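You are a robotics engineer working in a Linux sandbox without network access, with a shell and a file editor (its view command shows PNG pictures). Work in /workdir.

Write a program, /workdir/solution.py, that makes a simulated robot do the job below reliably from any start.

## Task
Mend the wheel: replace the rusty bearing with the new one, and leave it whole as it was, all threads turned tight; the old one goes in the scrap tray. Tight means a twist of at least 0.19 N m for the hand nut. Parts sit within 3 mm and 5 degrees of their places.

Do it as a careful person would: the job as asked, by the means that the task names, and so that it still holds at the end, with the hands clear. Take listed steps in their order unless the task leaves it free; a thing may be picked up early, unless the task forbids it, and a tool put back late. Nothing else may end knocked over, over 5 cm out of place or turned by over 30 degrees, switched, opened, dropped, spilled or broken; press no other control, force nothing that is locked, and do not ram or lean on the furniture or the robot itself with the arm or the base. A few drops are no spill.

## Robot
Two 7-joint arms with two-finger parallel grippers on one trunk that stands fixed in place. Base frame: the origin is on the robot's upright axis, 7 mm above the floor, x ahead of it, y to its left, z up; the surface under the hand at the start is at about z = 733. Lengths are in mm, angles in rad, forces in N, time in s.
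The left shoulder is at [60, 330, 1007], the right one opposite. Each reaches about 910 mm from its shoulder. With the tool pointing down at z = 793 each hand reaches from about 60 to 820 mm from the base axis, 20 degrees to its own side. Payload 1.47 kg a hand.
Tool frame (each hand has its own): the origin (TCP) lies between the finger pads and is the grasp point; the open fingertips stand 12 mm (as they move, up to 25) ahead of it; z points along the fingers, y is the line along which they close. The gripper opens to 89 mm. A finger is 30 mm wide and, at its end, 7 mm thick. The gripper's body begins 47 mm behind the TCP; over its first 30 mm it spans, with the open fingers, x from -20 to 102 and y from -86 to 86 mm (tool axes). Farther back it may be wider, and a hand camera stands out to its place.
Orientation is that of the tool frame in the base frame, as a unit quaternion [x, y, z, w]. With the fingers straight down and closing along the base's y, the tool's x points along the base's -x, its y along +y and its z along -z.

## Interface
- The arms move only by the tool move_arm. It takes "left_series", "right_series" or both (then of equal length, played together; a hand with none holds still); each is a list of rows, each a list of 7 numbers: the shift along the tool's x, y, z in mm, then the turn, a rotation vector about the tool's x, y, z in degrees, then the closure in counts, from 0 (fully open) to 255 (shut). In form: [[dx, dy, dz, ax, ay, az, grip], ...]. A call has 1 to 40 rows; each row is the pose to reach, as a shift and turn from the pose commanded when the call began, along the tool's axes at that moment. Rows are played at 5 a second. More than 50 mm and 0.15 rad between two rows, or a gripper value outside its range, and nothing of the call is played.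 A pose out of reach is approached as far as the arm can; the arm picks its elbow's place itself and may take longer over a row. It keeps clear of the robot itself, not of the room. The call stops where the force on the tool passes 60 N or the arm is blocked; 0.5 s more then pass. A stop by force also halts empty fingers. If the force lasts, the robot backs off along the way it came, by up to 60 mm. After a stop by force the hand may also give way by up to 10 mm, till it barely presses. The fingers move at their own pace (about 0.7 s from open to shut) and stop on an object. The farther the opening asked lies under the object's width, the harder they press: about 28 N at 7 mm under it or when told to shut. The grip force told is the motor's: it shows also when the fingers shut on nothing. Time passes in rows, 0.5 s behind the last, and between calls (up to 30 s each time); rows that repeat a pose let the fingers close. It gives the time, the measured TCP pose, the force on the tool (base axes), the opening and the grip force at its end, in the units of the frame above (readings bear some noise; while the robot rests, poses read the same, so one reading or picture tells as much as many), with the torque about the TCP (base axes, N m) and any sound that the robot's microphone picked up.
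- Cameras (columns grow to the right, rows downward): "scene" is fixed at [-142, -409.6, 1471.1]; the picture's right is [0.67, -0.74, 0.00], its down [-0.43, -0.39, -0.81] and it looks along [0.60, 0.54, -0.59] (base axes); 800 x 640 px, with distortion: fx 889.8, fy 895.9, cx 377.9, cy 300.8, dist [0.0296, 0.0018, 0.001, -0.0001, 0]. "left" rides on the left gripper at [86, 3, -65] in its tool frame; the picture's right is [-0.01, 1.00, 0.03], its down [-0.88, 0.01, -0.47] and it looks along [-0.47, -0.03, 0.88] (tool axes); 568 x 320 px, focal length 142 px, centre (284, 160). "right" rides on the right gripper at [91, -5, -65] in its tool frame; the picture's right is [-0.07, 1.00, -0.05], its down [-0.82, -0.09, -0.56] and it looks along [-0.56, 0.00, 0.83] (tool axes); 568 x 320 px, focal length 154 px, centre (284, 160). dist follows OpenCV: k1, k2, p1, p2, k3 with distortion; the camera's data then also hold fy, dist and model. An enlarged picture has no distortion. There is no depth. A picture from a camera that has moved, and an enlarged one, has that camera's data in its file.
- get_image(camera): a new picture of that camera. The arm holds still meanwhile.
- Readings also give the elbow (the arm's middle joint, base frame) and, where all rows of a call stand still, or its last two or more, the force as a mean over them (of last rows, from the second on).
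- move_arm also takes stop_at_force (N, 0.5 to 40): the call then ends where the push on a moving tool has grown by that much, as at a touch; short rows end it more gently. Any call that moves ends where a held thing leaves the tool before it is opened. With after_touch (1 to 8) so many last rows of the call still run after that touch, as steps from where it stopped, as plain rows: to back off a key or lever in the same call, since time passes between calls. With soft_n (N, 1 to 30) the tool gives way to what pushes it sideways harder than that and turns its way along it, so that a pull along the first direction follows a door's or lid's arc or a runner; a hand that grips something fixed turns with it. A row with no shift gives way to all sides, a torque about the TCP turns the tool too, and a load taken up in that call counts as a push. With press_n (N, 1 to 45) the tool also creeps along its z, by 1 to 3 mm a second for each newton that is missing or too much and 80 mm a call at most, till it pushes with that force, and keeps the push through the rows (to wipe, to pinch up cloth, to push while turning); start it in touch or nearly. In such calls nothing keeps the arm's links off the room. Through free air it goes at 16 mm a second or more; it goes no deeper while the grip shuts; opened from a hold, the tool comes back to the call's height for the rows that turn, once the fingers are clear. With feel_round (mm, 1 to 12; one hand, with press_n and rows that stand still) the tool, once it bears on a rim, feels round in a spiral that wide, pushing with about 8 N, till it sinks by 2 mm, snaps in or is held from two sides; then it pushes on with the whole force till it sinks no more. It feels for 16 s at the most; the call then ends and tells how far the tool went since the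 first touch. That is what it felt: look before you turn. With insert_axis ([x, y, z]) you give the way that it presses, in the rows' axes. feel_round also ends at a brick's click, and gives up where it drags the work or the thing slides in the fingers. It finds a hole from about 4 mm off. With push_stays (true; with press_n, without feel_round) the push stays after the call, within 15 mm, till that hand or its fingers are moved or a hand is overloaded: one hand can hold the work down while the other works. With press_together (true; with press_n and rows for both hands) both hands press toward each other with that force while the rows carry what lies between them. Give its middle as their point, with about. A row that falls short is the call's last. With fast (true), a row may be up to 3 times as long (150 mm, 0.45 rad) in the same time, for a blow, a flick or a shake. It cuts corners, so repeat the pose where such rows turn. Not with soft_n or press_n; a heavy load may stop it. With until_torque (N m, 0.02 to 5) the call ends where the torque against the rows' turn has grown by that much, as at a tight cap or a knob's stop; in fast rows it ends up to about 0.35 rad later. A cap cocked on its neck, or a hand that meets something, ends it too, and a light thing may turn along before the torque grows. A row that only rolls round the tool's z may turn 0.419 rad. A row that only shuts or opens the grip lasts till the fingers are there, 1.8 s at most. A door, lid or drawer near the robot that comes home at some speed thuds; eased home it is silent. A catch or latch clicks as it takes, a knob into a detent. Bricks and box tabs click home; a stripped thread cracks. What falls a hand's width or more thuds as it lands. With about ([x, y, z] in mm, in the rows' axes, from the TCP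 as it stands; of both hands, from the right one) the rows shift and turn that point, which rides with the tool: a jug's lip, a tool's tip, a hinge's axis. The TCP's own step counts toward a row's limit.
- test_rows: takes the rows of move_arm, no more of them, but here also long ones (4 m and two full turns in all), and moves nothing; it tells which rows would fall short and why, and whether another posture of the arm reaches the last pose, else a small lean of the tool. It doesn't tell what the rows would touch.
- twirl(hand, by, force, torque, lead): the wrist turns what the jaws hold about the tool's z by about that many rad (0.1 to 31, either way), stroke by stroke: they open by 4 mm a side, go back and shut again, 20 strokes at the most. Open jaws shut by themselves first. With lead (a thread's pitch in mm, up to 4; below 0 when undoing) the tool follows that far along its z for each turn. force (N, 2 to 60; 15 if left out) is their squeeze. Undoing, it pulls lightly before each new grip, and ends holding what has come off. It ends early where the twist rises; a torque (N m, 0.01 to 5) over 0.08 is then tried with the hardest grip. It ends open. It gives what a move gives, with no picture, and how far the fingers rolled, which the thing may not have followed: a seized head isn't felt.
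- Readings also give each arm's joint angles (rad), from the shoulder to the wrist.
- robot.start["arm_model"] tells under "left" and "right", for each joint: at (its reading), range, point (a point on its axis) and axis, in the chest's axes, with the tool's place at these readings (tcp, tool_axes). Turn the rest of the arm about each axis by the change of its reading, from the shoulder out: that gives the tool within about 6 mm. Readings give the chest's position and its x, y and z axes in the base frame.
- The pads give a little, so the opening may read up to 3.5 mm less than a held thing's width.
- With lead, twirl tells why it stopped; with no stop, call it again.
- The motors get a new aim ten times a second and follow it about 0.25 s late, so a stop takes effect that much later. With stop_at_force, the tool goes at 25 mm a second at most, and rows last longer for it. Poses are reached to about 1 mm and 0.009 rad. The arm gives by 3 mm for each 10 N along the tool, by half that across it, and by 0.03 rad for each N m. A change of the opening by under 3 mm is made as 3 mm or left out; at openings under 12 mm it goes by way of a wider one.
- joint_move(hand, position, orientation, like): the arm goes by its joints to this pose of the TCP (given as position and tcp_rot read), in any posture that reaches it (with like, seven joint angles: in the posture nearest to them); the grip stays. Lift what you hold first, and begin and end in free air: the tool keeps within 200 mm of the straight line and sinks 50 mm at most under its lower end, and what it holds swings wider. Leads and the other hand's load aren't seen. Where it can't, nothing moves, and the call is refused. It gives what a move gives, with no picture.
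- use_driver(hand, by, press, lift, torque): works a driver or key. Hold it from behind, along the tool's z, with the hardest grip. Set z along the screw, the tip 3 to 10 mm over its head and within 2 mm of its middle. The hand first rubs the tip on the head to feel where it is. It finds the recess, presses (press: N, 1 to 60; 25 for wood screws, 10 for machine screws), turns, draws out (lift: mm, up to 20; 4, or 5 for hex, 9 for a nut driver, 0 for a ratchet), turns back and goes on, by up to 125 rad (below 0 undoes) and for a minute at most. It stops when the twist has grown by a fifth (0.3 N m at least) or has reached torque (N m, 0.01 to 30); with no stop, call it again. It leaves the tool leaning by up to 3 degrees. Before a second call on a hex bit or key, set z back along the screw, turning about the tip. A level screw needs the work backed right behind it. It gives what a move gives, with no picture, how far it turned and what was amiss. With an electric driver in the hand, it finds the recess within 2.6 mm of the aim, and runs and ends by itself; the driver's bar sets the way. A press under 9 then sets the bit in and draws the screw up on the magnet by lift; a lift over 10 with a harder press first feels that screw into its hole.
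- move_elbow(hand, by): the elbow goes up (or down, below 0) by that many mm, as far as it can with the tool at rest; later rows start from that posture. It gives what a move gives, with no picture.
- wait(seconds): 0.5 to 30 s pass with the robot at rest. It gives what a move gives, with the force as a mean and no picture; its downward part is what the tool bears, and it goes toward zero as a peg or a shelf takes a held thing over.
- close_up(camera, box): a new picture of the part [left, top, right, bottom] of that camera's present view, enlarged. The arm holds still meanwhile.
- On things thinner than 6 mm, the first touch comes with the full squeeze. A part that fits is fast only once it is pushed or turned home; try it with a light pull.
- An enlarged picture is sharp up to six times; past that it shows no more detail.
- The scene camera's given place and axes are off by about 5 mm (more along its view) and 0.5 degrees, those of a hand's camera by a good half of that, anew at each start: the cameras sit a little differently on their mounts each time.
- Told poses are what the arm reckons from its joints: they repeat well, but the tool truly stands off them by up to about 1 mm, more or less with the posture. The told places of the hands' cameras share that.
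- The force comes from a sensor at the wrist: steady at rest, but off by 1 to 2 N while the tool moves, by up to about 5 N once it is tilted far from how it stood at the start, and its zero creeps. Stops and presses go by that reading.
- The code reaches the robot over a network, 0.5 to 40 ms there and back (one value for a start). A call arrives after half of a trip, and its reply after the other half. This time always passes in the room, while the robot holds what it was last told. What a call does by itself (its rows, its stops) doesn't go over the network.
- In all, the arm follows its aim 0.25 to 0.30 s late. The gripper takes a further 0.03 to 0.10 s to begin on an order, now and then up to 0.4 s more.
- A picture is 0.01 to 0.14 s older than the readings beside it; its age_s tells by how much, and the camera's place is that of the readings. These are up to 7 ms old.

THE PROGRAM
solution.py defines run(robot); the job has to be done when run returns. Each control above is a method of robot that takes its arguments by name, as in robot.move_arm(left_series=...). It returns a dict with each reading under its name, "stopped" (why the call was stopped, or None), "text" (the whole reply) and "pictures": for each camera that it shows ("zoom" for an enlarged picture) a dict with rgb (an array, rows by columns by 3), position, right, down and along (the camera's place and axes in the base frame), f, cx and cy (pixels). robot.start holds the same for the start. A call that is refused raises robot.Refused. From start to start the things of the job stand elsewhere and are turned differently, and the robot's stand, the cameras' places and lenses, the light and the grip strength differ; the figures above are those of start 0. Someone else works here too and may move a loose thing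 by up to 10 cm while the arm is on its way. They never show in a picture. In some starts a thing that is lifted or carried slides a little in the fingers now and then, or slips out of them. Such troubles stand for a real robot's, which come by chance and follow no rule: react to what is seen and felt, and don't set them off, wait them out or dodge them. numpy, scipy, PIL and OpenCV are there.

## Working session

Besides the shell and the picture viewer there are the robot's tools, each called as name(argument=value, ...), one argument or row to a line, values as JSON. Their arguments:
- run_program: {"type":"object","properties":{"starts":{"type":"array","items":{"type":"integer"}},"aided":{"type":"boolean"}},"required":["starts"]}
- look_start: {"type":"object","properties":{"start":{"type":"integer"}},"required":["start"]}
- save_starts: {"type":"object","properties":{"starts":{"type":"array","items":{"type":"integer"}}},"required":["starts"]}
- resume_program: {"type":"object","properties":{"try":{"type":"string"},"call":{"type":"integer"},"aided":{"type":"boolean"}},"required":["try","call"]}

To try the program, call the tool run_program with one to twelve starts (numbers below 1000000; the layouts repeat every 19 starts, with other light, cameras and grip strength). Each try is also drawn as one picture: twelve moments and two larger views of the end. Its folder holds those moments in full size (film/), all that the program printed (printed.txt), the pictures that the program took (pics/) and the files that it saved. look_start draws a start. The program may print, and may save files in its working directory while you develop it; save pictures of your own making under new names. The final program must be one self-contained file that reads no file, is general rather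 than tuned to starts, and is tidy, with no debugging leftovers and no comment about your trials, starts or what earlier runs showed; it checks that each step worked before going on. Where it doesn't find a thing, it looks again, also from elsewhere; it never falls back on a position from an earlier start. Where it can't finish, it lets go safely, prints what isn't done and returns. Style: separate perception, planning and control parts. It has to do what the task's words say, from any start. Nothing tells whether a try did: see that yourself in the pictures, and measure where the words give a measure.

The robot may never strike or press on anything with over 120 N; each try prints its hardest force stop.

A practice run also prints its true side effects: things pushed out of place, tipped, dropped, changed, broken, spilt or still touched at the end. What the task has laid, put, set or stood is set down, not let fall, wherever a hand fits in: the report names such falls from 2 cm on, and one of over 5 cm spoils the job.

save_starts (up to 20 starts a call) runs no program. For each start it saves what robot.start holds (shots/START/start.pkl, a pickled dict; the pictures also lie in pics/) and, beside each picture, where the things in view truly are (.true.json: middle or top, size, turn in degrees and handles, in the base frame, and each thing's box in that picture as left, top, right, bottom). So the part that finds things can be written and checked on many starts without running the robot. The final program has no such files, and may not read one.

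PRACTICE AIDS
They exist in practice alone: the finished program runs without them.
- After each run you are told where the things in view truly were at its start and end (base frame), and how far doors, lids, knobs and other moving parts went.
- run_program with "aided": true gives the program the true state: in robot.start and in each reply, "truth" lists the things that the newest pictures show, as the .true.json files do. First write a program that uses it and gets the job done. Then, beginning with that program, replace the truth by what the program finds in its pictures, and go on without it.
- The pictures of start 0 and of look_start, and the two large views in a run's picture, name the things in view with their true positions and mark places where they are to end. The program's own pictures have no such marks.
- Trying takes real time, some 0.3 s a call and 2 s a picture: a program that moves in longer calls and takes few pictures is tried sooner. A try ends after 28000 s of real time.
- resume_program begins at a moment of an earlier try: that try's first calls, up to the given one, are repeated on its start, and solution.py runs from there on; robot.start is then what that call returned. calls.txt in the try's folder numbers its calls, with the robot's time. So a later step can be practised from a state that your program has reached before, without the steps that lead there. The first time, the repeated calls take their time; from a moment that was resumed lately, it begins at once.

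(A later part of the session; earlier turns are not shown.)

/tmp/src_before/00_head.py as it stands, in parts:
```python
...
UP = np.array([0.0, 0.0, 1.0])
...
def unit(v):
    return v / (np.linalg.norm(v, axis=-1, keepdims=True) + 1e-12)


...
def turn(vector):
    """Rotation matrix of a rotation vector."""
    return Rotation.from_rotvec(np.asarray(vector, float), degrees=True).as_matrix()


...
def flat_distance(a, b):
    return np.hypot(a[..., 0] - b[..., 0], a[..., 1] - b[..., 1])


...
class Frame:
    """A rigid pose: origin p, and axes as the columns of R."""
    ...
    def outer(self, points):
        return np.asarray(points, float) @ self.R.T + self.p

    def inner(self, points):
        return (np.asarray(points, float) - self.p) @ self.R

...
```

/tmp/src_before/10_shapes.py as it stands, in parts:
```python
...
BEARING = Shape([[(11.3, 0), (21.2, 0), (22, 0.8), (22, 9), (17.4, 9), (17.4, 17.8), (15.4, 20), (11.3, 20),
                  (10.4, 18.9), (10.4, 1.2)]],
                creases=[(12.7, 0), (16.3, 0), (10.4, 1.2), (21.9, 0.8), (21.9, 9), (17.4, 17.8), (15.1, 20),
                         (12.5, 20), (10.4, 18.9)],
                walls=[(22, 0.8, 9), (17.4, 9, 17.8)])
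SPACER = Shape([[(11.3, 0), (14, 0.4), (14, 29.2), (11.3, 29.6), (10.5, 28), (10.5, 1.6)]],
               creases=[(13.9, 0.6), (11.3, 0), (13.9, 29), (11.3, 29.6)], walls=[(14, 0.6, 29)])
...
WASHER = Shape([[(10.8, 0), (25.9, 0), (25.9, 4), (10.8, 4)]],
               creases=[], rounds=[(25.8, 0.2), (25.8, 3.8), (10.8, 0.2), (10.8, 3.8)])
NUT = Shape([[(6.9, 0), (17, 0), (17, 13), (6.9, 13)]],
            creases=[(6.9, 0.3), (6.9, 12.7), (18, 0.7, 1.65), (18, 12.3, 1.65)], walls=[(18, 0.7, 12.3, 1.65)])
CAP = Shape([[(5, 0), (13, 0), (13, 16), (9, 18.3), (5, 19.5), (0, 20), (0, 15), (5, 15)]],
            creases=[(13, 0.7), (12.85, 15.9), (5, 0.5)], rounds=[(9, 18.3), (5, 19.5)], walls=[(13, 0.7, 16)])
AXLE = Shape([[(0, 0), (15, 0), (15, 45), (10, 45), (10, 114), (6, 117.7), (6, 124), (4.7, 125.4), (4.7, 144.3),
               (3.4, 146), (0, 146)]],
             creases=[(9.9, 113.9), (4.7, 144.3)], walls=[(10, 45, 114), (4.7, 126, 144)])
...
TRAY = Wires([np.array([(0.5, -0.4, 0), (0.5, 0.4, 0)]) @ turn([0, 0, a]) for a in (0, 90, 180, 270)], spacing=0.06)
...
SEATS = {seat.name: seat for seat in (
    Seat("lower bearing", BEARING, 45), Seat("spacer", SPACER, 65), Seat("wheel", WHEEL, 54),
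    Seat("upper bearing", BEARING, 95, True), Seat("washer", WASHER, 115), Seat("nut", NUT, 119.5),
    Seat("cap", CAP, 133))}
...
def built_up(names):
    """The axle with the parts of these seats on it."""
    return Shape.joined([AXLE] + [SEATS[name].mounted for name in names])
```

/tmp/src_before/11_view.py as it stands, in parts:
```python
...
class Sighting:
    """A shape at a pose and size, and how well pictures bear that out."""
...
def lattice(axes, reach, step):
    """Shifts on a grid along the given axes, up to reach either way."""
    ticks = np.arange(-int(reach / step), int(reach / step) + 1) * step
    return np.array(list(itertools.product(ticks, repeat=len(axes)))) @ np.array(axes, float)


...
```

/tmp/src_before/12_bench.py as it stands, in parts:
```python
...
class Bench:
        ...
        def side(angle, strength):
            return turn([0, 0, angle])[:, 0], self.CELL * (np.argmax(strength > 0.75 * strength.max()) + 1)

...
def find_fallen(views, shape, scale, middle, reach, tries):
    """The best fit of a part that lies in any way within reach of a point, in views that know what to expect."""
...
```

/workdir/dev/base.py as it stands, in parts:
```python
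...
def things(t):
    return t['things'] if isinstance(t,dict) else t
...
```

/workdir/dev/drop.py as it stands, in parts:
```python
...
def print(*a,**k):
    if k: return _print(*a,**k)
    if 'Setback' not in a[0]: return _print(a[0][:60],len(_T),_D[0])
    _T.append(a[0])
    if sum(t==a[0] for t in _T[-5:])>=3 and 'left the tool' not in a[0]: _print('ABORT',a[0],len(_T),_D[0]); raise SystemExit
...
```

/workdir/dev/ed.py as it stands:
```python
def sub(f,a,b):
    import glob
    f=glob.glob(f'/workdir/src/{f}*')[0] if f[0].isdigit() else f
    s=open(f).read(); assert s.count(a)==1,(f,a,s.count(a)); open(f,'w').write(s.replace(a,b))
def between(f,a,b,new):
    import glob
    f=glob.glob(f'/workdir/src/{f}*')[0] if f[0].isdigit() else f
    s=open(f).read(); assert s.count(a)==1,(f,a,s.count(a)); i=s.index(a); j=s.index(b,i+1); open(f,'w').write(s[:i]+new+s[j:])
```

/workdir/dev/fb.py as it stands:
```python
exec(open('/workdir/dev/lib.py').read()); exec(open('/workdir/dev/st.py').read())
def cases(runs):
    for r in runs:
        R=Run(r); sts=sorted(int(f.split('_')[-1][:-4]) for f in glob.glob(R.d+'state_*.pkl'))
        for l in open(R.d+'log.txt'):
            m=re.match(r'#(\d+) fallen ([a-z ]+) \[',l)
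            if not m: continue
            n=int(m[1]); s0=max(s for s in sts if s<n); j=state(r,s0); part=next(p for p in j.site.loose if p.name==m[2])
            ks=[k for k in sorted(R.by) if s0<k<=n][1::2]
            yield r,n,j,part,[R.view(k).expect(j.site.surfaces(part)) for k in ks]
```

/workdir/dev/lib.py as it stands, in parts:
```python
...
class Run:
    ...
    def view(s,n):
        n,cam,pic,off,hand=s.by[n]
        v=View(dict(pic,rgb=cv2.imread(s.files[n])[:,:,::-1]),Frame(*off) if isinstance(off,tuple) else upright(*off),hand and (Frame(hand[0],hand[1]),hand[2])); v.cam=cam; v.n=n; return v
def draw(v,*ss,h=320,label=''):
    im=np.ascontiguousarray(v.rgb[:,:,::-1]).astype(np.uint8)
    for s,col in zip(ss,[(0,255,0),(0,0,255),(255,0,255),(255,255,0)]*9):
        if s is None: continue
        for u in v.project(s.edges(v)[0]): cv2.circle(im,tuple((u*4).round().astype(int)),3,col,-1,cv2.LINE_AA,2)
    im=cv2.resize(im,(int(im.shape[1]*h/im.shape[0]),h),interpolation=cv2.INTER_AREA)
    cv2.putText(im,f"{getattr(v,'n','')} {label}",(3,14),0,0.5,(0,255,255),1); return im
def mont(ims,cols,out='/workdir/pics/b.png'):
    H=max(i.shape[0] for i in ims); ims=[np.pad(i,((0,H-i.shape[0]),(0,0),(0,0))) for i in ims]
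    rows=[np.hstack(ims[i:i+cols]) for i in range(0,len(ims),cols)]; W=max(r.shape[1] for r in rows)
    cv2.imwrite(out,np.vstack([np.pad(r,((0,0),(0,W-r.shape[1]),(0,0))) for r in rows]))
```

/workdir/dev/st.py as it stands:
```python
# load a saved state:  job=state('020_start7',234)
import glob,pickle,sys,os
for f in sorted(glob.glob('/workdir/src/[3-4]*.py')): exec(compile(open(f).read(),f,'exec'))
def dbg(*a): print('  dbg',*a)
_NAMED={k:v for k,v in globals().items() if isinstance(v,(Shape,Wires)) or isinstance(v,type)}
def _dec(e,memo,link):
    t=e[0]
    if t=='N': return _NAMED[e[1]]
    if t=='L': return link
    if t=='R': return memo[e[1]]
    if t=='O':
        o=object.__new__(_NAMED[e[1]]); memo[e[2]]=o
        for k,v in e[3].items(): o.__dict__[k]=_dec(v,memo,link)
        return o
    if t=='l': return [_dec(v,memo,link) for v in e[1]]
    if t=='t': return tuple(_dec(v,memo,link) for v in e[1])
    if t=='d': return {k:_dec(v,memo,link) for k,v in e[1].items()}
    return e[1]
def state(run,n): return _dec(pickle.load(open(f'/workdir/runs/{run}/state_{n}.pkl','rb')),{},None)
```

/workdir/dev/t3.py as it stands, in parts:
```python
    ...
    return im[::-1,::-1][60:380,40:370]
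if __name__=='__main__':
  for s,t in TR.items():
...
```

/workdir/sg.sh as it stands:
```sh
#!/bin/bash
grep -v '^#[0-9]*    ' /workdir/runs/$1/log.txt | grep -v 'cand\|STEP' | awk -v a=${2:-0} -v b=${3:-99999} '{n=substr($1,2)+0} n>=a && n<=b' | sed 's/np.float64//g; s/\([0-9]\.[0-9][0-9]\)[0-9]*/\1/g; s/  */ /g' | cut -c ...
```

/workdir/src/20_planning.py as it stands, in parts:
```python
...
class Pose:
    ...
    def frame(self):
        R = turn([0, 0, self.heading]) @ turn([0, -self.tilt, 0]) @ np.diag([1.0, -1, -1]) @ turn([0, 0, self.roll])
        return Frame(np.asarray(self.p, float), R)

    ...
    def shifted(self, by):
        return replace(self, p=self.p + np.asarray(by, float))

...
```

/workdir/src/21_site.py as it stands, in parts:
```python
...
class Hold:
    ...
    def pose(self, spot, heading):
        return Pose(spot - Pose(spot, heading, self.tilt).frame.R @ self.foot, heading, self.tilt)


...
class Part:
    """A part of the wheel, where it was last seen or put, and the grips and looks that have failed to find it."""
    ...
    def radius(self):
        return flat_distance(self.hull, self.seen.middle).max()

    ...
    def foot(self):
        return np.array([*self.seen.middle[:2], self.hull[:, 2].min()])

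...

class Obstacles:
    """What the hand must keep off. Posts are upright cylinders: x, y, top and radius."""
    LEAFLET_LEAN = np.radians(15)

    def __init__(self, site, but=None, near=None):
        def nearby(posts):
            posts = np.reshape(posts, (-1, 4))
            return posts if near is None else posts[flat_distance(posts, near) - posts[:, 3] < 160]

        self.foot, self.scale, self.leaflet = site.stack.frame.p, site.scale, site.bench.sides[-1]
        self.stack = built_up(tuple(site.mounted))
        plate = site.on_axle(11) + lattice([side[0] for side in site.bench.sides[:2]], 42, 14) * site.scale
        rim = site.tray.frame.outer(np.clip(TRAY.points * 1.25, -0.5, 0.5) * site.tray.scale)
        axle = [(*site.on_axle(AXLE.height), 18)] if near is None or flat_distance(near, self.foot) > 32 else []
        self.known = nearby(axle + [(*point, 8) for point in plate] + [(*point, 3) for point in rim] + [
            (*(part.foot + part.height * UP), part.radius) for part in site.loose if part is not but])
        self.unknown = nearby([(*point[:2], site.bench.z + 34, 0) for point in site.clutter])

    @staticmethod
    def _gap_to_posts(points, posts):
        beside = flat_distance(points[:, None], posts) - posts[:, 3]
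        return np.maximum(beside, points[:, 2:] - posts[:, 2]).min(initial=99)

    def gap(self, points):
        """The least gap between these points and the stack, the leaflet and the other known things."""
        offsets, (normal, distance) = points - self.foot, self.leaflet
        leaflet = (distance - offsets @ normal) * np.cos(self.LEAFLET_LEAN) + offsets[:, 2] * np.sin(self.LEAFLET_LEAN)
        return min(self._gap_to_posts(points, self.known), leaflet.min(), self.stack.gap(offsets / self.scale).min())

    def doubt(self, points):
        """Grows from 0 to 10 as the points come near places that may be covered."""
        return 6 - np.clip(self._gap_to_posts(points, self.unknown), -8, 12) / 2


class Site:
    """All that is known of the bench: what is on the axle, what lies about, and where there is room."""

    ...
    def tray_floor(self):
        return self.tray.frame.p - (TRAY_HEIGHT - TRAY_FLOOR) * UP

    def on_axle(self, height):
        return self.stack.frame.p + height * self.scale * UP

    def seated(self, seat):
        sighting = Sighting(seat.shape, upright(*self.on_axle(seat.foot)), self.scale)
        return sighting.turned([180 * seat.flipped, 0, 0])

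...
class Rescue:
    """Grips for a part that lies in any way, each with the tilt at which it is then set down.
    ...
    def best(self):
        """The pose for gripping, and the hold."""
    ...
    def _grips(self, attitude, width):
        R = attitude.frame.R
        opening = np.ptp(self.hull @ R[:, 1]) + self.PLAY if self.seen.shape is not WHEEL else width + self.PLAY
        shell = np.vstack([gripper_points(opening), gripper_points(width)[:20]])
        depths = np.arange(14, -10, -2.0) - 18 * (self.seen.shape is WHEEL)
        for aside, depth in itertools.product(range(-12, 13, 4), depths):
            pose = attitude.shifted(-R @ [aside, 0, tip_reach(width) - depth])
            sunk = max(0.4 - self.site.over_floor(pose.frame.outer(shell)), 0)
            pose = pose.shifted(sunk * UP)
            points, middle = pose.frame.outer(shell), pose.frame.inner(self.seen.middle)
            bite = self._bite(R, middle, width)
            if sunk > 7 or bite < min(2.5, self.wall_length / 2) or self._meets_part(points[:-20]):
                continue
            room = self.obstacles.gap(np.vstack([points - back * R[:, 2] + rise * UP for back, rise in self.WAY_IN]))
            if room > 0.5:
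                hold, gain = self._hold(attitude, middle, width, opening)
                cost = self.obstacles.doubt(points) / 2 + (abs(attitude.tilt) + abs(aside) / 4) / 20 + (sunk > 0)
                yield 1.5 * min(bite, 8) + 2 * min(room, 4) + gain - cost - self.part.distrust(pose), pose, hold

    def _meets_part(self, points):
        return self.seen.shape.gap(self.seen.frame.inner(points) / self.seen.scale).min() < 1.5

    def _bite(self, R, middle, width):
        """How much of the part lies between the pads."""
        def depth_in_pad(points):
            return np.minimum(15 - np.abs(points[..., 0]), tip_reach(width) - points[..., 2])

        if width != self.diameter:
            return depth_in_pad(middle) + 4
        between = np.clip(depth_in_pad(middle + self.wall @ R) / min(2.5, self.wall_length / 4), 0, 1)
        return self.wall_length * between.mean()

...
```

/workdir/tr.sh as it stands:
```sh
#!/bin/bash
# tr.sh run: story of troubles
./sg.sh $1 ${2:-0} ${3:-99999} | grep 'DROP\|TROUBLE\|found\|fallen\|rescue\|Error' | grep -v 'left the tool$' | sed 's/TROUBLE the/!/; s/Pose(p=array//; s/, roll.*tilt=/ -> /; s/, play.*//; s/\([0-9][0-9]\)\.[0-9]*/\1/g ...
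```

run_program(
  starts=[136,141,142,144,145,146,147,148,149,150,151,152],
)

```text
start 136: the program ran to its end; ended at 633 s after 514 calls; force stops 0; side effects: none; picture: runs/036_start136/film.png
truly, at the start (base frame, mm): bearing middle [390.0, -25.0, 742.0], turned 157.0 degrees; tyred wheel middle [613.0, 33.0, 809.0], turned -133.0 degrees; bearing middle [613.0, 33.0, 833.0], turned -133.0 degrees; thrust washer middle [613.0, 33.0, 844.0], turned -133.0 degrees; hand nut middle [613.0, 33.0, 854.0], turned 49.0 degrees; axle cap middle [613.0, 33.0, 870.0], turned -133.0 degrees; scrap tray top [516.0, 100.0, 736.0], turned -51.0 degrees; scrap tray middle [516.0, 100.0, 748.0], turned -51.0 degrees
truly, at the end (base frame, mm): tyred wheel middle [613.0, 32.0, 809.0], turned -124.0 degrees; bearing middle [614.0, 33.0, 833.0], turned -133.0 degrees; thrust washer middle [614.0, 32.0, 844.0], turned -133.0 degrees; hand nut middle [613.0, 33.0, 853.0], turned 69.0 degrees; axle cap middle [613.0, 33.0, 870.0], turned -133.0 degrees; rusty bearing middle [514.0, 97.0, 746.0], turned -151.0 degrees; scrap tray top [516.0, 100.0, 736.0], turned -51.0 degrees; door middle [288.0, -913.0, 991.0], turned to 0.0 degrees (shut 0.0, open 100.0)
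truly, parts that move: door turns from 0 (shut) to 100 (open) degrees: 0 at the start, 0 to 0 on the way, 0 at the end
! wheel is not where it seemed to be
The wheel is mended.

start 141: the program ran to its end; ended at 479 s after 399 calls; force stops 0; side effects: none; picture: runs/036_start141/film.png
truly, at the start (base frame, mm): tyred wheel middle [501.0, 9.0, 813.0], turned -86.0 degrees; bearing middle [298.0, -112.0, 746.0], turned -54.0 degrees; thrust washer middle [501.0, 9.0, 848.0], turned -86.0 degrees; hand nut middle [501.0, 9.0, 857.0], turned -86.0 degrees; axle cap middle [501.0, 9.0, 873.0], turned -86.0 degrees; rusty bearing middle [501.0, 9.0, 837.0], turned -86.0 degrees; scrap tray top [496.0, -147.0, 740.0], turned -37.0 degrees; scrap tray middle [496.0, -147.0, 751.0], turned -37.0 degrees; wood block middle [428.0, 100.0, 744.0], turned -105.0 degrees; light switch rocker middle [879.0, -182.0, 1190.0], turned to 7.0 degrees (shut -7.0, open 7.0)
truly, at the end (base frame, mm): tyred wheel middle [501.0, 9.0, 813.0], turned -86.0 degrees; bearing middle [501.0, 9.0, 837.0], turned 151.0 degrees; thrust washer middle [501.0, 9.0, 848.0], turned -85.0 degrees; hand nut middle [501.0, 9.0, 857.0], turned 163.0 degrees; axle cap middle [501.0, 9.0, 873.0], turned -89.0 degrees; rusty bearing middle [499.0, -147.0, 750.0], turned -85.0 degrees; scrap tray top [496.0, -147.0, 740.0], turned -37.0 degrees; touch-up caddy middle [389.0, 473.0, 760.0], turned -87.0 degrees
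truly, parts that move: light switch rocker turns from -7 (shut) to 7 (open) degrees: 7 at the start, 7 to 7 on the way, 7 at the end
The wheel is mended.

start 142: the program ran to its end; ended at 656 s after 505 calls; force stops 0; side effects: none; picture: runs/036_start142/film.png
truly, at the start (base frame, mm): bearing middle [438.0, -41.0, 752.0], turned 160.0 degrees; tyred wheel middle [525.0, 94.0, 821.0], turned -87.0 degrees; bearing middle [525.0, 94.0, 846.0], turned -87.0 degrees; thrust washer middle [525.0, 94.0, 858.0], turned -87.0 degrees; hand nut middle [525.0, 94.0, 867.0], turned -87.0 degrees; axle cap middle [525.0, 94.0, 884.0], turned -87.0 degrees; scrap tray top [559.0, -20.0, 746.0], turned -177.0 degrees; wood block middle [367.0, 216.0, 750.0], turned -132.0 degrees
truly, at the end (base frame, mm): tyred wheel middle [525.0, 94.0, 821.0], turned -87.0 degrees; thrust washer middle [525.0, 93.0, 858.0], turned -86.0 degrees; hand nut middle [525.0, 94.0, 867.0], turned -97.0 degrees; axle cap middle [525.0, 94.0, 884.0], turned -87.0 degrees; rusty bearing middle [559.0, -17.0, 756.0], turned -105.0 degrees; scrap tray top [559.0, -20.0, 746.0], turned -177.0 degrees; touch-up caddy middle [457.0, 552.0, 768.0], turned -81.0 degrees; wood block middle [367.0, 216.0, 750.0], turned -132.0 degrees
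! spacer is not where it seemed to be
The wheel is mended.

start 144: the program ran to its end; ended at 466 s after 380 calls; force stops 0; side effects: none; picture: runs/036_start144/film.png
truly, at the start (base frame, mm): tyred wheel middle [534.0, 43.0, 813.0], turned -88.0 degrees; bearing middle [455.0, -111.0, 744.0], turned 128.0 degrees; thrust washer middle [534.0, 43.0, 850.0], turned -88.0 degrees; hand nut middle [534.0, 43.0, 859.0], turned -88.0 degrees; axle cap middle [534.0, 43.0, 876.0], turned -88.0 degrees; rusty bearing middle [534.0, 43.0, 838.0], turned -88.0 degrees; scrap tray top [559.0, -99.0, 738.0], turned 97.0 degrees; scrap tray middle [559.0, -99.0, 748.0], turned 97.0 degrees; wood block middle [428.0, 192.0, 741.0], turned -55.0 degrees
truly, at the end (base frame, mm): tyred wheel middle [533.0, 43.0, 813.0], turned -88.0 degrees; bearing middle [533.0, 43.0, 838.0], turned -47.0 degrees; thrust washer middle [534.0, 43.0, 850.0], turned -89.0 degrees; hand nut middle [534.0, 43.0, 859.0], turned -65.0 degrees; axle cap middle [534.0, 43.0, 876.0], turned -98.0 degrees; rusty bearing middle [559.0, -100.0, 748.0], turned -98.0 degrees; scrap tray top [559.0, -99.0, 738.0], turned 97.0 degrees; touch-up caddy middle [451.0, 496.0, 760.0], turned -88.0 degrees; wood block middle [428.0, 192.0, 741.0], turned -55.0 degrees
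The wheel is mended.

start 145: the program ran to its end; ended at 477 s after 379 calls; force stops 0; side effects: none; picture: runs/036_start145/film.png
truly, at the start (base frame, mm): tyred wheel middle [536.0, 79.0, 823.0], turned -93.0 degrees; bearing middle [395.0, -51.0, 755.0], turned 73.0 degrees; thrust washer middle [536.0, 79.0, 858.0], turned -93.0 degrees; hand nut middle [536.0, 79.0, 867.0], turned -93.0 degrees; axle cap middle [536.0, 79.0, 884.0], turned -93.0 degrees; rusty bearing middle [536.0, 79.0, 847.0], turned -93.0 degrees; scrap tray top [531.0, -95.0, 750.0], turned -140.0 degrees; scrap tray middle [531.0, -95.0, 761.0], turned -140.0 degrees; wood block middle [480.0, 195.0, 761.0], turned -70.0 degrees; leaflet middle [704.0, 30.0, 879.0], turned -95.0 degrees
truly, at the end (base frame, mm): tyred wheel middle [536.0, 79.0, 823.0], turned -93.0 degrees; bearing middle [535.0, 79.0, 847.0], turned -1.0 degrees; thrust washer middle [535.0, 79.0, 858.0], turned -94.0 degrees; hand nut middle [536.0, 79.0, 867.0], turned -63.0 degrees; axle cap middle [536.0, 79.0, 884.0], turned -93.0 degrees; rusty bearing middle [530.0, -95.0, 759.0], turned -120.0 degrees; scrap tray top [531.0, -95.0, 750.0], turned -140.0 degrees; touch-up caddy middle [495.0, 510.0, 773.0], turned -95.0 degrees; wood block middle [480.0, 195.0, 761.0], turned -70.0 degrees
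The wheel is mended.

start 146: the program ran to its end; ended at 511 s after 406 calls; force stops 0; side effects: none; picture: runs/036_start146/film.png
truly, at the start (base frame, mm): 
truly, at the end (base frame, mm): tyred wheel middle [476.0, -59.0, 823.0], turned -94.0 degrees; bearing middle [476.0, -59.0, 846.0], turned -89.0 degrees; thrust washer middle [476.0, -59.0, 858.0], turned -95.0 degrees; hand nut middle [476.0, -59.0, 866.0], turned 94.0 degrees; axle cap middle [476.0, -59.0, 882.0], turned -93.0 degrees; rusty bearing middle [339.0, -92.0, 762.0], turned -67.0 degrees; scrap tray top [339.0, -91.0, 753.0], turned 68.0 degrees; touch-up caddy middle [449.0, 424.0, 774.0], turned -84.0 degrees
The wheel is mended.

start 147: the program ran to its end; ended at 512 s after 404 calls; force stops 0; side effects: none; picture: runs/036_start147/film.png
truly, at the start (base frame, mm): tyred wheel middle [494.0, -10.0, 818.0], turned -95.0 degrees; bearing middle [316.0, -115.0, 749.0], turned 50.0 degrees; thrust washer middle [494.0, -10.0, 855.0], turned -95.0 degrees; hand nut middle [494.0, -10.0, 864.0], turned -95.0 degrees; axle cap middle [494.0, -10.0, 881.0], turned -95.0 degrees; rusty bearing middle [494.0, -10.0, 843.0], turned -95.0 degrees; scrap tray top [486.0, -137.0, 744.0], turned 78.0 degrees; wood block middle [355.0, 88.0, 756.0], turned 86.0 degrees; scrap tray middle [486.0, -137.0, 756.0], turned 78.0 degrees; leaflet middle [686.0, -79.0, 873.0], turned -91.0 degrees; light switch rocker middle [838.0, -258.0, 1192.0], turned to 7.0 degrees (shut -7.0, open 7.0)
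truly, at the end (base frame, mm): tyred wheel middle [494.0, -10.0, 818.0], turned -95.0 degrees; bearing middle [495.0, -10.0, 843.0], turned 17.0 degrees; thrust washer middle [494.0, -10.0, 855.0], turned -97.0 degrees; hand nut middle [494.0, -10.0, 864.0], turned 124.0 degrees; axle cap middle [494.0, -10.0, 881.0], turned -95.0 degrees; rusty bearing middle [482.0, -139.0, 754.0], turned 123.0 degrees; scrap tray top [486.0, -137.0, 744.0], turned 78.0 degrees; touch-up caddy middle [479.0, 420.0, 764.0], turned -103.0 degrees
truly, parts that move: light switch rocker turns from -7 (shut) to 7 (open) degrees: 7 at the start, 7 to 7 on the way, 7 at the end
The wheel is mended.

start 148: the program ran to its end; ended at 937 s after 598 calls; force stops 0; side effects: none; picture: runs/036_start148/film.png
truly, at the start (base frame, mm): bearing middle [336.0, -132.0, 747.0], turned 32.0 degrees; tyred wheel middle [533.0, -31.0, 813.0], turned -94.0 degrees; bearing middle [533.0, -31.0, 837.0], turned -94.0 degrees; thrust washer middle [533.0, -31.0, 849.0], turned -94.0 degrees; hand nut middle [533.0, -31.0, 857.0], turned -94.0 degrees; axle cap middle [533.0, -31.0, 874.0], turned -94.0 degrees; scrap tray top [519.0, -178.0, 741.0], turned 59.0 degrees; wood block middle [449.0, 114.0, 745.0], turned -78.0 degrees; scrap tray middle [519.0, -178.0, 752.0], turned 59.0 degrees
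truly, at the end (base frame, mm): 
! right  8 (right hand): the held thing left the tool; the comma
! fingers cannot get at the new bearing
! fingers cannot get at the new bearing
! fingers cannot get at the new bearing
! fingers cannot get at the new bearing
! fingers cannot get at the new bearing
! fingers cannot get at the new bearing
! fingers cannot get at the new bearing
! fingers cannot get at the new bearing
! fingers cannot get at the new bearing
! fingers cannot get at the new bearing
! fingers cannot get at the new bearing
! fingers cannot get at the new bearing
! fingers cannot get at the new bearing
! fingers cannot get at the new bearing
! fingers cannot get at the new bearing
! fingers cannot get at the new bearing
! fingers cannot get at the new bearing
! fingers cannot get at the new bearing
! fingers cannot get at the new bearing
! fingers cannot get at the new bearing
! fingers cannot get at the new bearing
! fingers cannot get at the new bearing
! fingers cannot get at the new bearing
! fingers cannot get at the new bearing
Not done: the new bearing is not in the wheel; the lower bearing

start 149: the program ran to its end; ended at 470 s after 372 calls; force stops 0; side effects: none; picture: runs/036_start149/film.png
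truly, at the start (base frame, mm): tyred wheel middle [588.0, 45.0, 815.0], turned -129.0 degrees; bearing middle [490.0, 136.0, 750.0], turned 76.0 degrees; thrust washer middle [588.0, 45.0, 850.0], turned -129.0 degrees; hand nut middle [588.0, 45.0, 858.0], turned -129.0 degrees; axle cap middle [588.0, 45.0, 874.0], turned -129.0 degrees; rusty bearing middle [588.0, 45.0, 839.0], turned -129.0 degrees; scrap tray top [434.0, -57.0, 745.0], turned 104.0 degrees; scrap tray middle [434.0, -57.0, 755.0], turned 104.0 degrees; wood block middle [586.0, 247.0, 748.0], turned -178.0 degrees; leaflet middle [758.0, -117.0, 888.0], turned -128.0 degrees
truly, at the end (base frame, mm): tyred wheel middle [588.0, 45.0, 815.0], turned -130.0 degrees; bearing middle [588.0, 45.0, 839.0], turned 92.0 degrees; thrust washer middle [588.0, 45.0, 850.0], turned -130.0 degrees; hand nut middle [588.0, 45.0, 858.0], turned -112.0 degrees; axle cap middle [588.0, 45.0, 874.0], turned -130.0 degrees; rusty bearing middle [434.0, -60.0, 754.0], turned 180.0 degrees; scrap tray top [434.0, -57.0, 745.0], turned 104.0 degrees; door middle [325.0, -920.0, 1000.0], turned to 0.0 degrees (shut 0.0, open 100.0)
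truly, parts that move: door turns from 0 (shut) to 100 (open) degrees: 0 at the start, 0 to 0 on the way, 0 at the end
The wheel is mended.

start 150: the program ran to its end; ended at 466 s after 374 calls; force stops 0; side effects: none; picture: runs/036_start150/film.png
truly, at the start (base frame, mm): tyred wheel middle [583.0, 111.0, 824.0], turned -83.0 degrees; bearing middle [430.0, 40.0, 754.0], turned -101.0 degrees; thrust washer middle [583.0, 111.0, 860.0], turned -83.0 degrees; hand nut middle [583.0, 111.0, 870.0], turned 29.0 degrees; axle cap middle [583.0, 111.0, 886.0], turned -83.0 degrees; rusty bearing middle [583.0, 111.0, 848.0], turned -83.0 degrees; scrap tray top [590.0, -66.0, 748.0], turned -65.0 degrees; wood block middle [441.0, 241.0, 752.0], turned -47.0 degrees; scrap tray middle [590.0, -66.0, 758.0], turned -65.0 degrees
truly, at the end (base frame, mm): 
! left  4 (left hand): the held thing left the tool; the command
The wheel is mended.

start 151: the program ran to its end; ended at 477 s after 377 calls; force stops 0; side effects: none; picture: runs/036_start151/film.png
truly, at the start (base frame, mm): tyred wheel middle [618.0, 8.0, 818.0], turned -128.0 degrees; bearing middle [423.0, -59.0, 750.0], turned 102.0 degrees; thrust washer middle [618.0, 8.0, 854.0], turned -128.0 degrees; hand nut middle [618.0, 8.0, 863.0], turned -128.0 degrees; axle cap middle [618.0, 8.0, 879.0], turned -128.0 degrees; rusty bearing middle [618.0, 8.0, 842.0], turned -128.0 degrees; scrap tray top [497.0, -151.0, 744.0], turned -115.0 degrees; scrap tray middle [497.0, -151.0, 755.0], turned -115.0 degrees
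truly, at the end (base frame, mm): tyred wheel middle [618.0, 8.0, 818.0], turned -128.0 degrees; bearing middle [618.0, 8.0, 842.0], turned -37.0 degrees; thrust washer middle [619.0, 8.0, 854.0], turned -129.0 degrees; hand nut middle [618.0, 8.0, 863.0], turned -66.0 degrees; axle cap middle [618.0, 8.0, 879.0], turned -128.0 degrees; rusty bearing middle [497.0, -150.0, 754.0], turned -126.0 degrees; scrap tray top [497.0, -151.0, 745.0], turned -115.0 degrees
The wheel is mended.

start 152: the program ran to its end; ended at 594 s after 477 calls; force stops 0; side effects: none; picture: runs/036_start152/film.png
truly, at the start (base frame, mm): bearing middle [311.0, -7.0, 743.0], turned 160.0 degrees; tyred wheel middle [492.0, 56.0, 812.0], turned -91.0 degrees; bearing middle [492.0, 56.0, 836.0], turned -91.0 degrees; thrust washer middle [492.0, 56.0, 848.0], turned -91.0 degrees; hand nut middle [492.0, 56.0, 857.0], turned -91.0 degrees; axle cap middle [492.0, 56.0, 874.0], turned -91.0 degrees; scrap tray top [447.0, -78.0, 737.0], turned -22.0 degrees; wood block middle [397.0, 133.0, 741.0], turned -122.0 degrees; scrap tray middle [447.0, -78.0, 749.0], turned -22.0 degrees; leaflet middle [713.0, -3.0, 868.0], turned -100.0 degrees
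truly, at the end (base frame, mm): tyred wheel middle [492.0, 56.0, 812.0], turned -91.0 degrees; bearing middle [492.0, 56.0, 836.0], turned -91.0 degrees; thrust washer middle [492.0, 56.0, 848.0], turned -91.0 degrees; hand nut middle [492.0, 56.0, 857.0], turned 146.0 degrees; axle cap middle [492.0, 56.0, 874.0], turned -92.0 degrees; rusty bearing middle [444.0, -80.0, 747.0], turned -125.0 degrees; scrap tray top [447.0, -79.0, 737.0], turned -22.0 degrees; touch-up caddy middle [431.0, 512.0, 759.0], turned -91.0 degrees
The wheel is mended.
```

```bash
cd /workdir; ./tr.sh 036_start148 | head -8 | cut -c1-130; cat > /tmp/a.py <<'E'
exec(open('/workdir/dev/fb.py').read())
r,n,j,part,views=next(cases(['036_start148']))
s=j.site
for p in s.loose: print(p.name,p.foot.round())
print(n,'tray',s.tray.frame.p, 'stack',s.stack.frame.p, list(s.mounted), j.worker.name)
f=find_fallen(views, part.seen.shape, s.scale, part.seen.middle, 15, 9)
R=Run(r)
mont([draw(v,f,h=260) for v in views]+[draw(R.view(n-1),h=260)],4)
E
python /tmp/a.py
```

```text
#73 found new bearing [ 336 -131 747] [0. 0. 1.] 0.84
#245 fallen new bearing [ 335 -131 746] [-0.4 0.1 -0.64] [0. 0. 1.] 0.7 3
#245 rescue ([ 335, -131, 761]), heading=56, tilt=0 -> (0.16), width=(41), pla
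#252 ! right arm:  8 (right hand): the held thing left the tool; the commanded pose is now the 
#283 found new bearing [419 -6.1 782] [ 0.4 0.7 -0.4 ] 0.68
#293 fallen new bearing [419 -6.5 781] [-0.5 -0.4 -0.47] [ 0.4 0.7 -0.44] 0.7 3
#293 ! fingers cannot get at the new bearing 
#307 fallen new bearing [418 -6.4 781] [-0.5 0.1 0.03] [ 0.5 0.7 -0.38] 0.7 3
new bearing [ 336. -132.  738.]
cap [ 413. -160.  738.]
nut [553. 100. 738.]
washer [383. 180. 738.]
upper bearing [ 353. -210.  738.]
wheel [393. -40. 738.]
spacer [363.  80. 738.]
rusty bearing [ 522. -184.  742.]
245 tray [ 523.38 -184.38  767.8 ] stack [532.9 -31.2 737.8] [] right
```

View /workdir/pics/b.png

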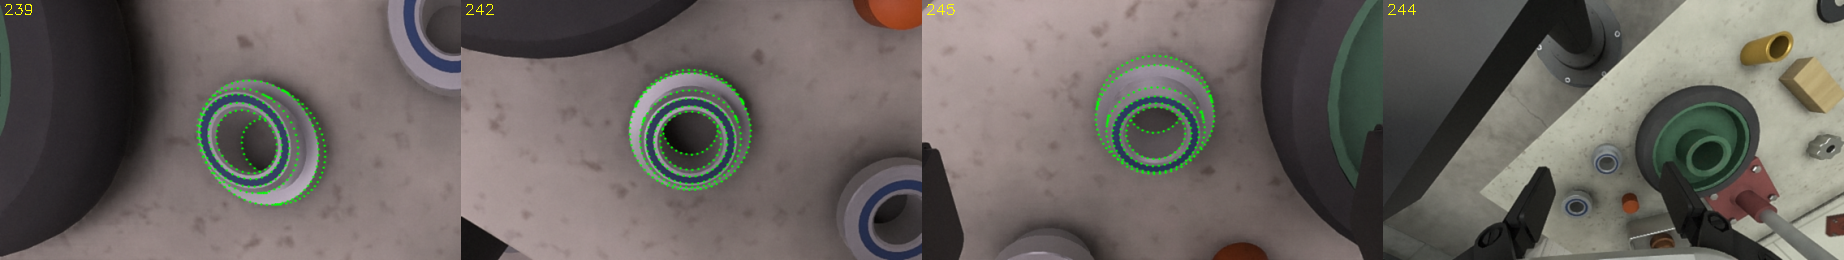

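```bash
cd /workdir; cat > /tmp/a.py <<'E'
exec(open('/workdir/dev/fb.py').read())
c=cases(['036_start148']); next(c); r,n,j,part,views=next(c)
s=j.site
f=find_fallen(views, part.seen.shape, s.scale, part.seen.middle, 15, 9)
print(f.middle,f.axis,s.scale,[(p.name,p.foot.round(1)) for p in s.loose if p.name=='wheel'])
w=next(p for p in s.loose if p.name=='wheel')
mont([draw(v,f,w.seen,h=300) for v in views],4)
pickle.dump((f.frame.p,f.frame.R),open('/tmp/f.pkl','wb'))
E
python /tmp/a.py
```

```text
[419.15  -6.55 781.62] [ 0.49  0.75 -0.44] 0.9554937198253104 [('wheel', array([392.9, -40.2, 737.8]))]
```

View /workdir/pics/b.png

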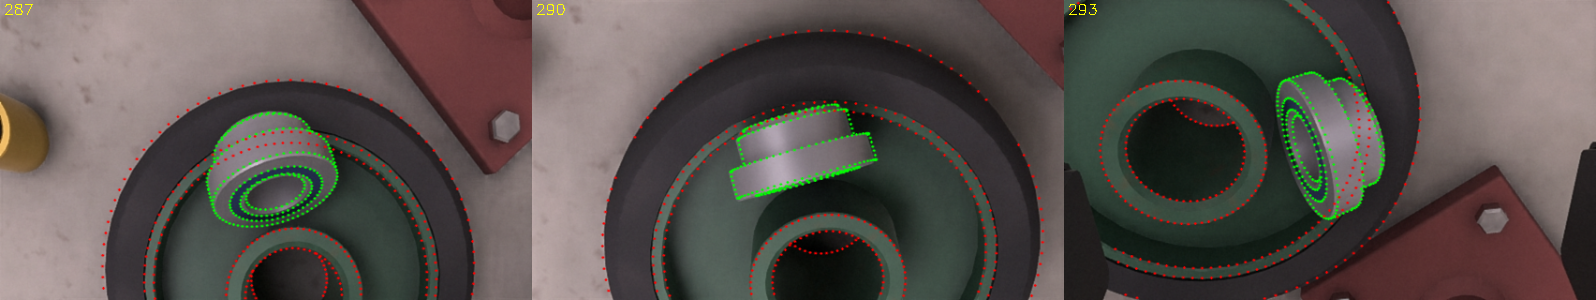

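```bash
cd /workdir; sed -n 1,62p src/10_shapes.py | grep -n -A12 "def gap"; cat > /tmp/e.py <<'E'
exec(open('/workdir/dev/ed.py').read())
between('21','''class Obstacles:''','''    def doubt(self''','''class Obstacles:
    """What the hand must keep off. Posts are upright cylinders: x, y, top and radius.

    The stack counts with its true shape, and so do the parts that lie against the one that is to be taken.
    """
    LEAFLET_LEAN = np.radians(15)

    def __init__(self, site, but=None, near=None):
        def nearby(posts):
            posts = np.reshape(posts, (-1, 4))
            return posts if near is None else posts[flat_distance(posts, near) - posts[:, 3] < 160]

        self.foot, self.leaflet = site.stack.frame.p, site.bench.sides[-1]
        self.stack = built_up(tuple(site.mounted))
        others = [part for part in site.loose if part is not but]
        close = [part for part in others if but and flat_distance(part.foot, but.foot) < part.radius + but.radius + 10]
        self.solids = [replace(site.stack, shape=self.stack)] + [part.seen for part in close]
        plate = site.on_axle(11) + lattice([side[0] for side in site.bench.sides[:2]], 42, 14) * site.scale
        rim = site.tray.frame.outer(np.clip(TRAY.points * 1.25, -0.5, 0.5) * site.tray.scale)
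        axle = [(*site.on_axle(AXLE.height), 18)] if near is None or flat_distance(near, self.foot) > 32 else []
        self.known = nearby(axle + [(*point, 8) for point in plate] + [(*point, 3) for point in rim] + [
            (*(part.foot + part.height * UP), part.radius) for part in others if part not in close])
        self.unknown = nearby([(*point[:2], site.bench.z + 34, 0) for point in site.clutter])

    @staticmethod
    def _gap_to_posts(points, posts):
        beside = flat_distance(points[:, None], posts) - posts[:, 3]
        return np.maximum(beside, points[:, 2:] - posts[:, 2]).min(initial=99)

    def gap(self, points):
        """The least gap between these points and the stack, the leaflet and the other known things."""
        offsets, (normal, distance) = points - self.foot, self.leaflet
        leaflet = (distance - offsets @ normal) * np.cos(self.LEAFLET_LEAN) + offsets[:, 2] * np.sin(self.LEAFLET_LEAN)
        return min(self._gap_to_posts(points, self.known), leaflet.min(), *(solid.gap(points) for solid in self.solids))

''')
between('21','''    def _meets_part(self''','''    def _bite''','')
sub('21','self._meets_part(points[:-20])','self.seen.gap(points[:-20]) < 1.5')
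E
python /tmp/e.py; sed -n '/^class Sighting/,/^def /p' src/11_view.py
```

```text
class Sighting:
    """A shape at a pose and size, and how well pictures bear that out."""
    shape: object
    frame: Frame
    scale: float
    score: float = 0.0

    @property
    def axis(self):
        return self.frame.R[:, 2]

    @property
    def lean(self):
        """The angle between the axis and the vertical, whichever end is up."""
        return float(np.degrees(np.arccos(min(abs(self.axis[2]), 1))))

    @property
    def middle(self):
        return self.frame.p + self.axis * self.shape.height * self.scale / 2

    def edges(self, view):
        points, along = self.shape.outline(self.frame.inner(view.frame.p) / self.scale)
        points, along = self.frame.outer(points * self.scale), along @ self.frame.R.T
        seen = view.frames(view.project(points)) if self.shape is FINGERS else view.sees(points)
        return points[seen], along[seen]

    def skin(self, view):
        points = self.frame.outer(self.shape.skin(self.frame.inner(view.frame.p) / self.scale) * self.scale)
        return points[view.sees(points)]

    def rating(self, view, shifts, blur):
        """The edges' agreement at each shift, marked down where the view shows just what it expects."""
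        scores = view.agreement(*self.edges(view), shifts, blur)
        if view.depth is None or not scores.any():
            return scores
        skin = np.vstack([self.middle, self.skin(view)])
        strange, shown = view.probe(view.strange, skin[::len(skin) // 30 + 1], shifts)
        return scores * np.minimum(0.5 + (strange * shown).sum(axis=1) / (shown.sum(axis=1) + 1), 1)

    def warmth(self, view):
        """High for rust, brass and the orange cap; about zero for steel and black."""
        points = self.skin(view)
        if not len(points):
            return 0.0
        red, _, blue = np.log(view.colours(points) + 5).T
        return float(np.percentile(red - blue, 75))

    def turned(self, vector):
        """The same, turned about its middle."""
        R = turn(vector)
        return replace(self, frame=Frame(self.middle + R @ (self.frame.p - self.middle), R @ self.frame.R))


def lattice(axes, reach, step):
```

```bash
cd /workdir; grep -n "def gap" -A8 src/10_shapes.py; grep -n "def gap\|_meets_part\|seen.gap\|self.solids\|obstacles.scale" src/*.py
```

```text
67:    def gap(self, points):
68-        """How far these points are from the part, up to some 40 mm."""
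69-        cells = np.array([points[:, 2] + 0.5, np.hypot(points[:, 0], points[:, 1])]) / self.GRAIN
70-        return ndimage.map_coordinates(self._gaps, cells, order=0, mode="nearest")
71-
72-    def _meets(self, points, directions, steps):
73-        q = points[:, None] + directions[:, None] * steps[:, None]
74-        rows = np.clip(q[..., 2] / self.GRAIN + 2.5, 0, self.solid.shape[0] - 1).astype(int)
75-        cols = np.minimum(np.hypot(q[..., 0], q[..., 1]) / self.GRAIN + 0.5, self.solid.shape[1] - 1)
src/10_shapes.py:67:    def gap(self, points):
src/21_site.py:103:        self.solids = [replace(site.stack, shape=self.stack)] + [part.seen for part in close]
src/21_site.py:116:    def gap(self, points):
src/21_site.py:120:        return min(self._gap_to_posts(points, self.known), leaflet.min(), *(solid.gap(points) for solid in self.solids))
src/21_site.py:368:            if sunk > 7 or bite < min(2.5, self.wall_length / 2) or self.seen.gap(points[:-20]) < 1.5:
```

```bash
cd /workdir; sed -n 40,70p src/10_shapes.py
```

```text
    @staticmethod
    def joined(shown, screens=()):
        """Parts on one axis as one shape. screens hide edges but show none of their own."""
        return Shape([section for shape in (*shown, *screens) for section in shape.sections],
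                     [crease for shape in shown for crease in shape.creases],
                     [circle for shape in shown for circle in shape.rounds],
                     [wall for shape in shown for wall in shape.walls])

    @cached_property
    def hull(self):
        return np.vstack([self.circle(r, z)[0] for section in self.sections for r, z in section])

    @cached_property
    def surfaces(self):
        """Each ring-shaped surface, as small faces with four corners."""
        a = np.linspace(0, 2 * np.pi, 24 + int(self.radius / 2))
        strips = []
        for section in self.sections:
            for start, end in zip(section, np.roll(section, -1, axis=0)):
                r, z = np.linspace(start, end, int(np.linalg.norm(end - start) / 6) + 2).T[..., None]
                strips.append(quads(np.stack([r * np.cos(a), r * np.sin(a), z + 0 * a], axis=-1)))
        return strips

    @cached_property
    def _gaps(self):
        return ndimage.distance_transform_edt(~np.pad(self.solid, (0, 160)), self.GRAIN) - 0.5

    def gap(self, points):
        """How far these points are from the part, up to some 40 mm."""
        cells = np.array([points[:, 2] + 0.5, np.hypot(points[:, 0], points[:, 1])]) / self.GRAIN
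        return ndimage.map_coordinates(self._gaps, cells, order=0, mode="nearest")
```

```bash
cd /workdir; grep -n "GRAIN =" src/10_shapes.py; cat > /tmp/e.py <<'E'
exec(open('/workdir/dev/ed.py').read())
sub('10','~np.pad(self.solid, (0, 160))','~np.pad(self.solid, ((160, 160), (0, 160)))')
sub('10','''        cells = np.array([points[:, 2] + 0.5, np.hypot(points[:, 0], points[:, 1])]) / self.GRAIN
''','''        cells = [points[:, 2] / self.GRAIN + 162, np.hypot(points[:, 0], points[:, 1]) / self.GRAIN]
''')
sub('11','''    def edges(self, view):''','''    def gap(self, points):
        return self.shape.gap(self.frame.inner(points) / self.scale).min()

    def edges(self, view):''')
sub('21','''        return min(self._gap_to_posts(points, self.known), leaflet.min(), *(solid.gap(points) for solid in self.solids))''',
'''        return min(self._gap_to_posts(points, self.known), leaflet.min(), *(each.gap(points) for each in self.solids))''')
E
python /tmp/e.py; cat > dev/mc.py <<'E'
exec(open('/workdir/dev/fb.py').read())
j=state('036_start148',283 if os.path.exists('/workdir/runs/036_start148/state_283.pkl') else 293)
s=j.site; h=j.worker; k=s.scale
part=next(p for p in s.loose if p.name=='new bearing')
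w=next(p for p in s.loose if p.name=='wheel'); rusty=next(p for p in s.loose if p.name=='rusty bearing')
def attempt():
    for hh in j.hands[::-1]:
        try: pose,hold=Rescue(s,hh.reach,part,40).best(); return f'{pose.tilt:.0f}' + ('' if hh is h else 'o')+('r' if hold.regrip else '')
        except Trouble: pass
    return 'XX'
if __name__=='__main__':
  print('real',attempt())
  def place(shape,axis,p,d,floor,lim):
    """lay the part on the floor, then shift it along -d till its hull is at lim(d)"""
    axis=unit(np.array(axis,float)); R=Rotation.align_vectors([axis],[UP])[0].as_matrix() if abs(axis[2])<1 else turn([90-90*axis[2],0,0])
    part.seen=Sighting(shape,Frame(np.array(p,float),R),k)
    part.seen=replace(part.seen,frame=part.seen.frame.shifted(np.array([*p[:2],floor])-part.foot))
    for dd in d:
        part.seen=replace(part.seen,frame=part.seen.frame.shifted(-dd*((part.hull-p)@dd).min()))
  T=s.tray.frame; half=s.tray.scale/2; X,Y=T.R[:,0],T.R[:,1]; A,B=s.bench.sides[0][0],s.bench.sides[1][0]
  s.loose=[part,w]; s.clutter=s.clutter[:0]
  cs={'tray wall in':[(T.p-d*(half-1),[d],s.tray_floor[2]) for d in (X,Y)],
      'tray corner':[(T.p-(a+b)*(half-1),[a,b],s.tray_floor[2]) for a,b in ((X,Y),(-X,Y))],
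      'tray wall out':[(T.p+d*(half+2),[d],s.bench.z) for d in sorted((X,Y,-X,-Y),key=lambda d:d[0])[:2]],
      'plate':[(s.on_axle(0)+d*45*k,[d],s.bench.z) for d in (A,-A)],
      'on plate':[(s.on_axle(0)+d*15*k,[d],s.bench.z+10*k) for d in (A,-A)],
      'by wheel':[(w.foot+d*73*k,[d],s.bench.z) for d in (A,-A)]}
  for mounted in (False,True):
   if mounted: s.mounted={n:Part(n,s.seated(SEATS[n])) for n in list(SEATS)[:4]}; s.loose=[part]; cs={n:cs[n] for n in ('plate','on plate')}
   for nm,L in cs.items():
    out=[]
    for shape,sn in ((BEARING,'b'),(CAP,'cap'),(NUT,'nut'),(WASHER,'w'),(SPACER,'sp')):
        o=[]
        for p,d,fl in L:
            for axis in [UP]+[-UP]*(shape is BEARING)+[d[0],np.cross(d[0],UP)]*(shape is not WASHER):
                place(shape,axis,p,d,fl,0); o.append(attempt())
        out.append(sn+':'+','.join(o))
    print(nm,'(wheel on)'*mounted,*out,flush=True)
E
time python dev/mc.py
```

```text
17:    GRAIN = 0.25
real 22
tray wall in  b:0,0,0,0r,0,0,0,0r cap:0,-20,0r,0,-20,0r nut:0,-20,0r,0,-20,0r w:0,0 sp:0,-20,0r,0,-20,0r
tray corner  b:XX,XX,XX,XX,XX,XX,XX,XX cap:XX,XX,XX,XX,XX,XX nut:XX,0,0,0,0,0 w:XX,0 sp:XX,XX,XX,XX,XX,XX
tray wall out  b:0,0,0,0r,0,0,-20,0r cap:0,0,0r,0,-20,0r nut:0,0,0r,0,-20,0r w:0,0 sp:0,0,0r,0,-20,0r
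plate  b:60o,-20,-20,-20,45,-20,-20,-20r cap:-20,-20,-20r,45,-20,45r nut:-20,-20,0,45,-20,0 w:45o,45 sp:0,-20,0,0,-20,0
on plate  b:0,0,-20,0r,0,0,-20,0r cap:0,-20,0r,0,-20,0r nut:0,-20,0r,0,-20,0r w:XX,XX sp:0,-20,0r,0,-20,0r
by wheel  b:0,0,-20,0r,0,0,-20,0r cap:0,-20,0r,0,-20,0r nut:0,-20,0r,0,-20,0r w:0,0 sp:0,-20,0r,0,-20,0r
plate (wheel on) b:60o,-20,60o,-20r,XX,45,XX,60r cap:60o,60o,60or,XX,XX,XX nut:60o,60o,60or,XX,XX,XX w:60o,XX sp:60o,60o,60or,XX,XX,XX
on plate (wheel on) b:XX,XX,XX,XX,XX,XX,XX,XX cap:XX,XX,XX,XX,XX,XX nut:XX,XX,XX,XX,XX,XX w:XX,XX sp:XX,XX,XX,XX,XX,XX
real	7m34.620s
user	7m33.901s
sys	0m0.102s
```

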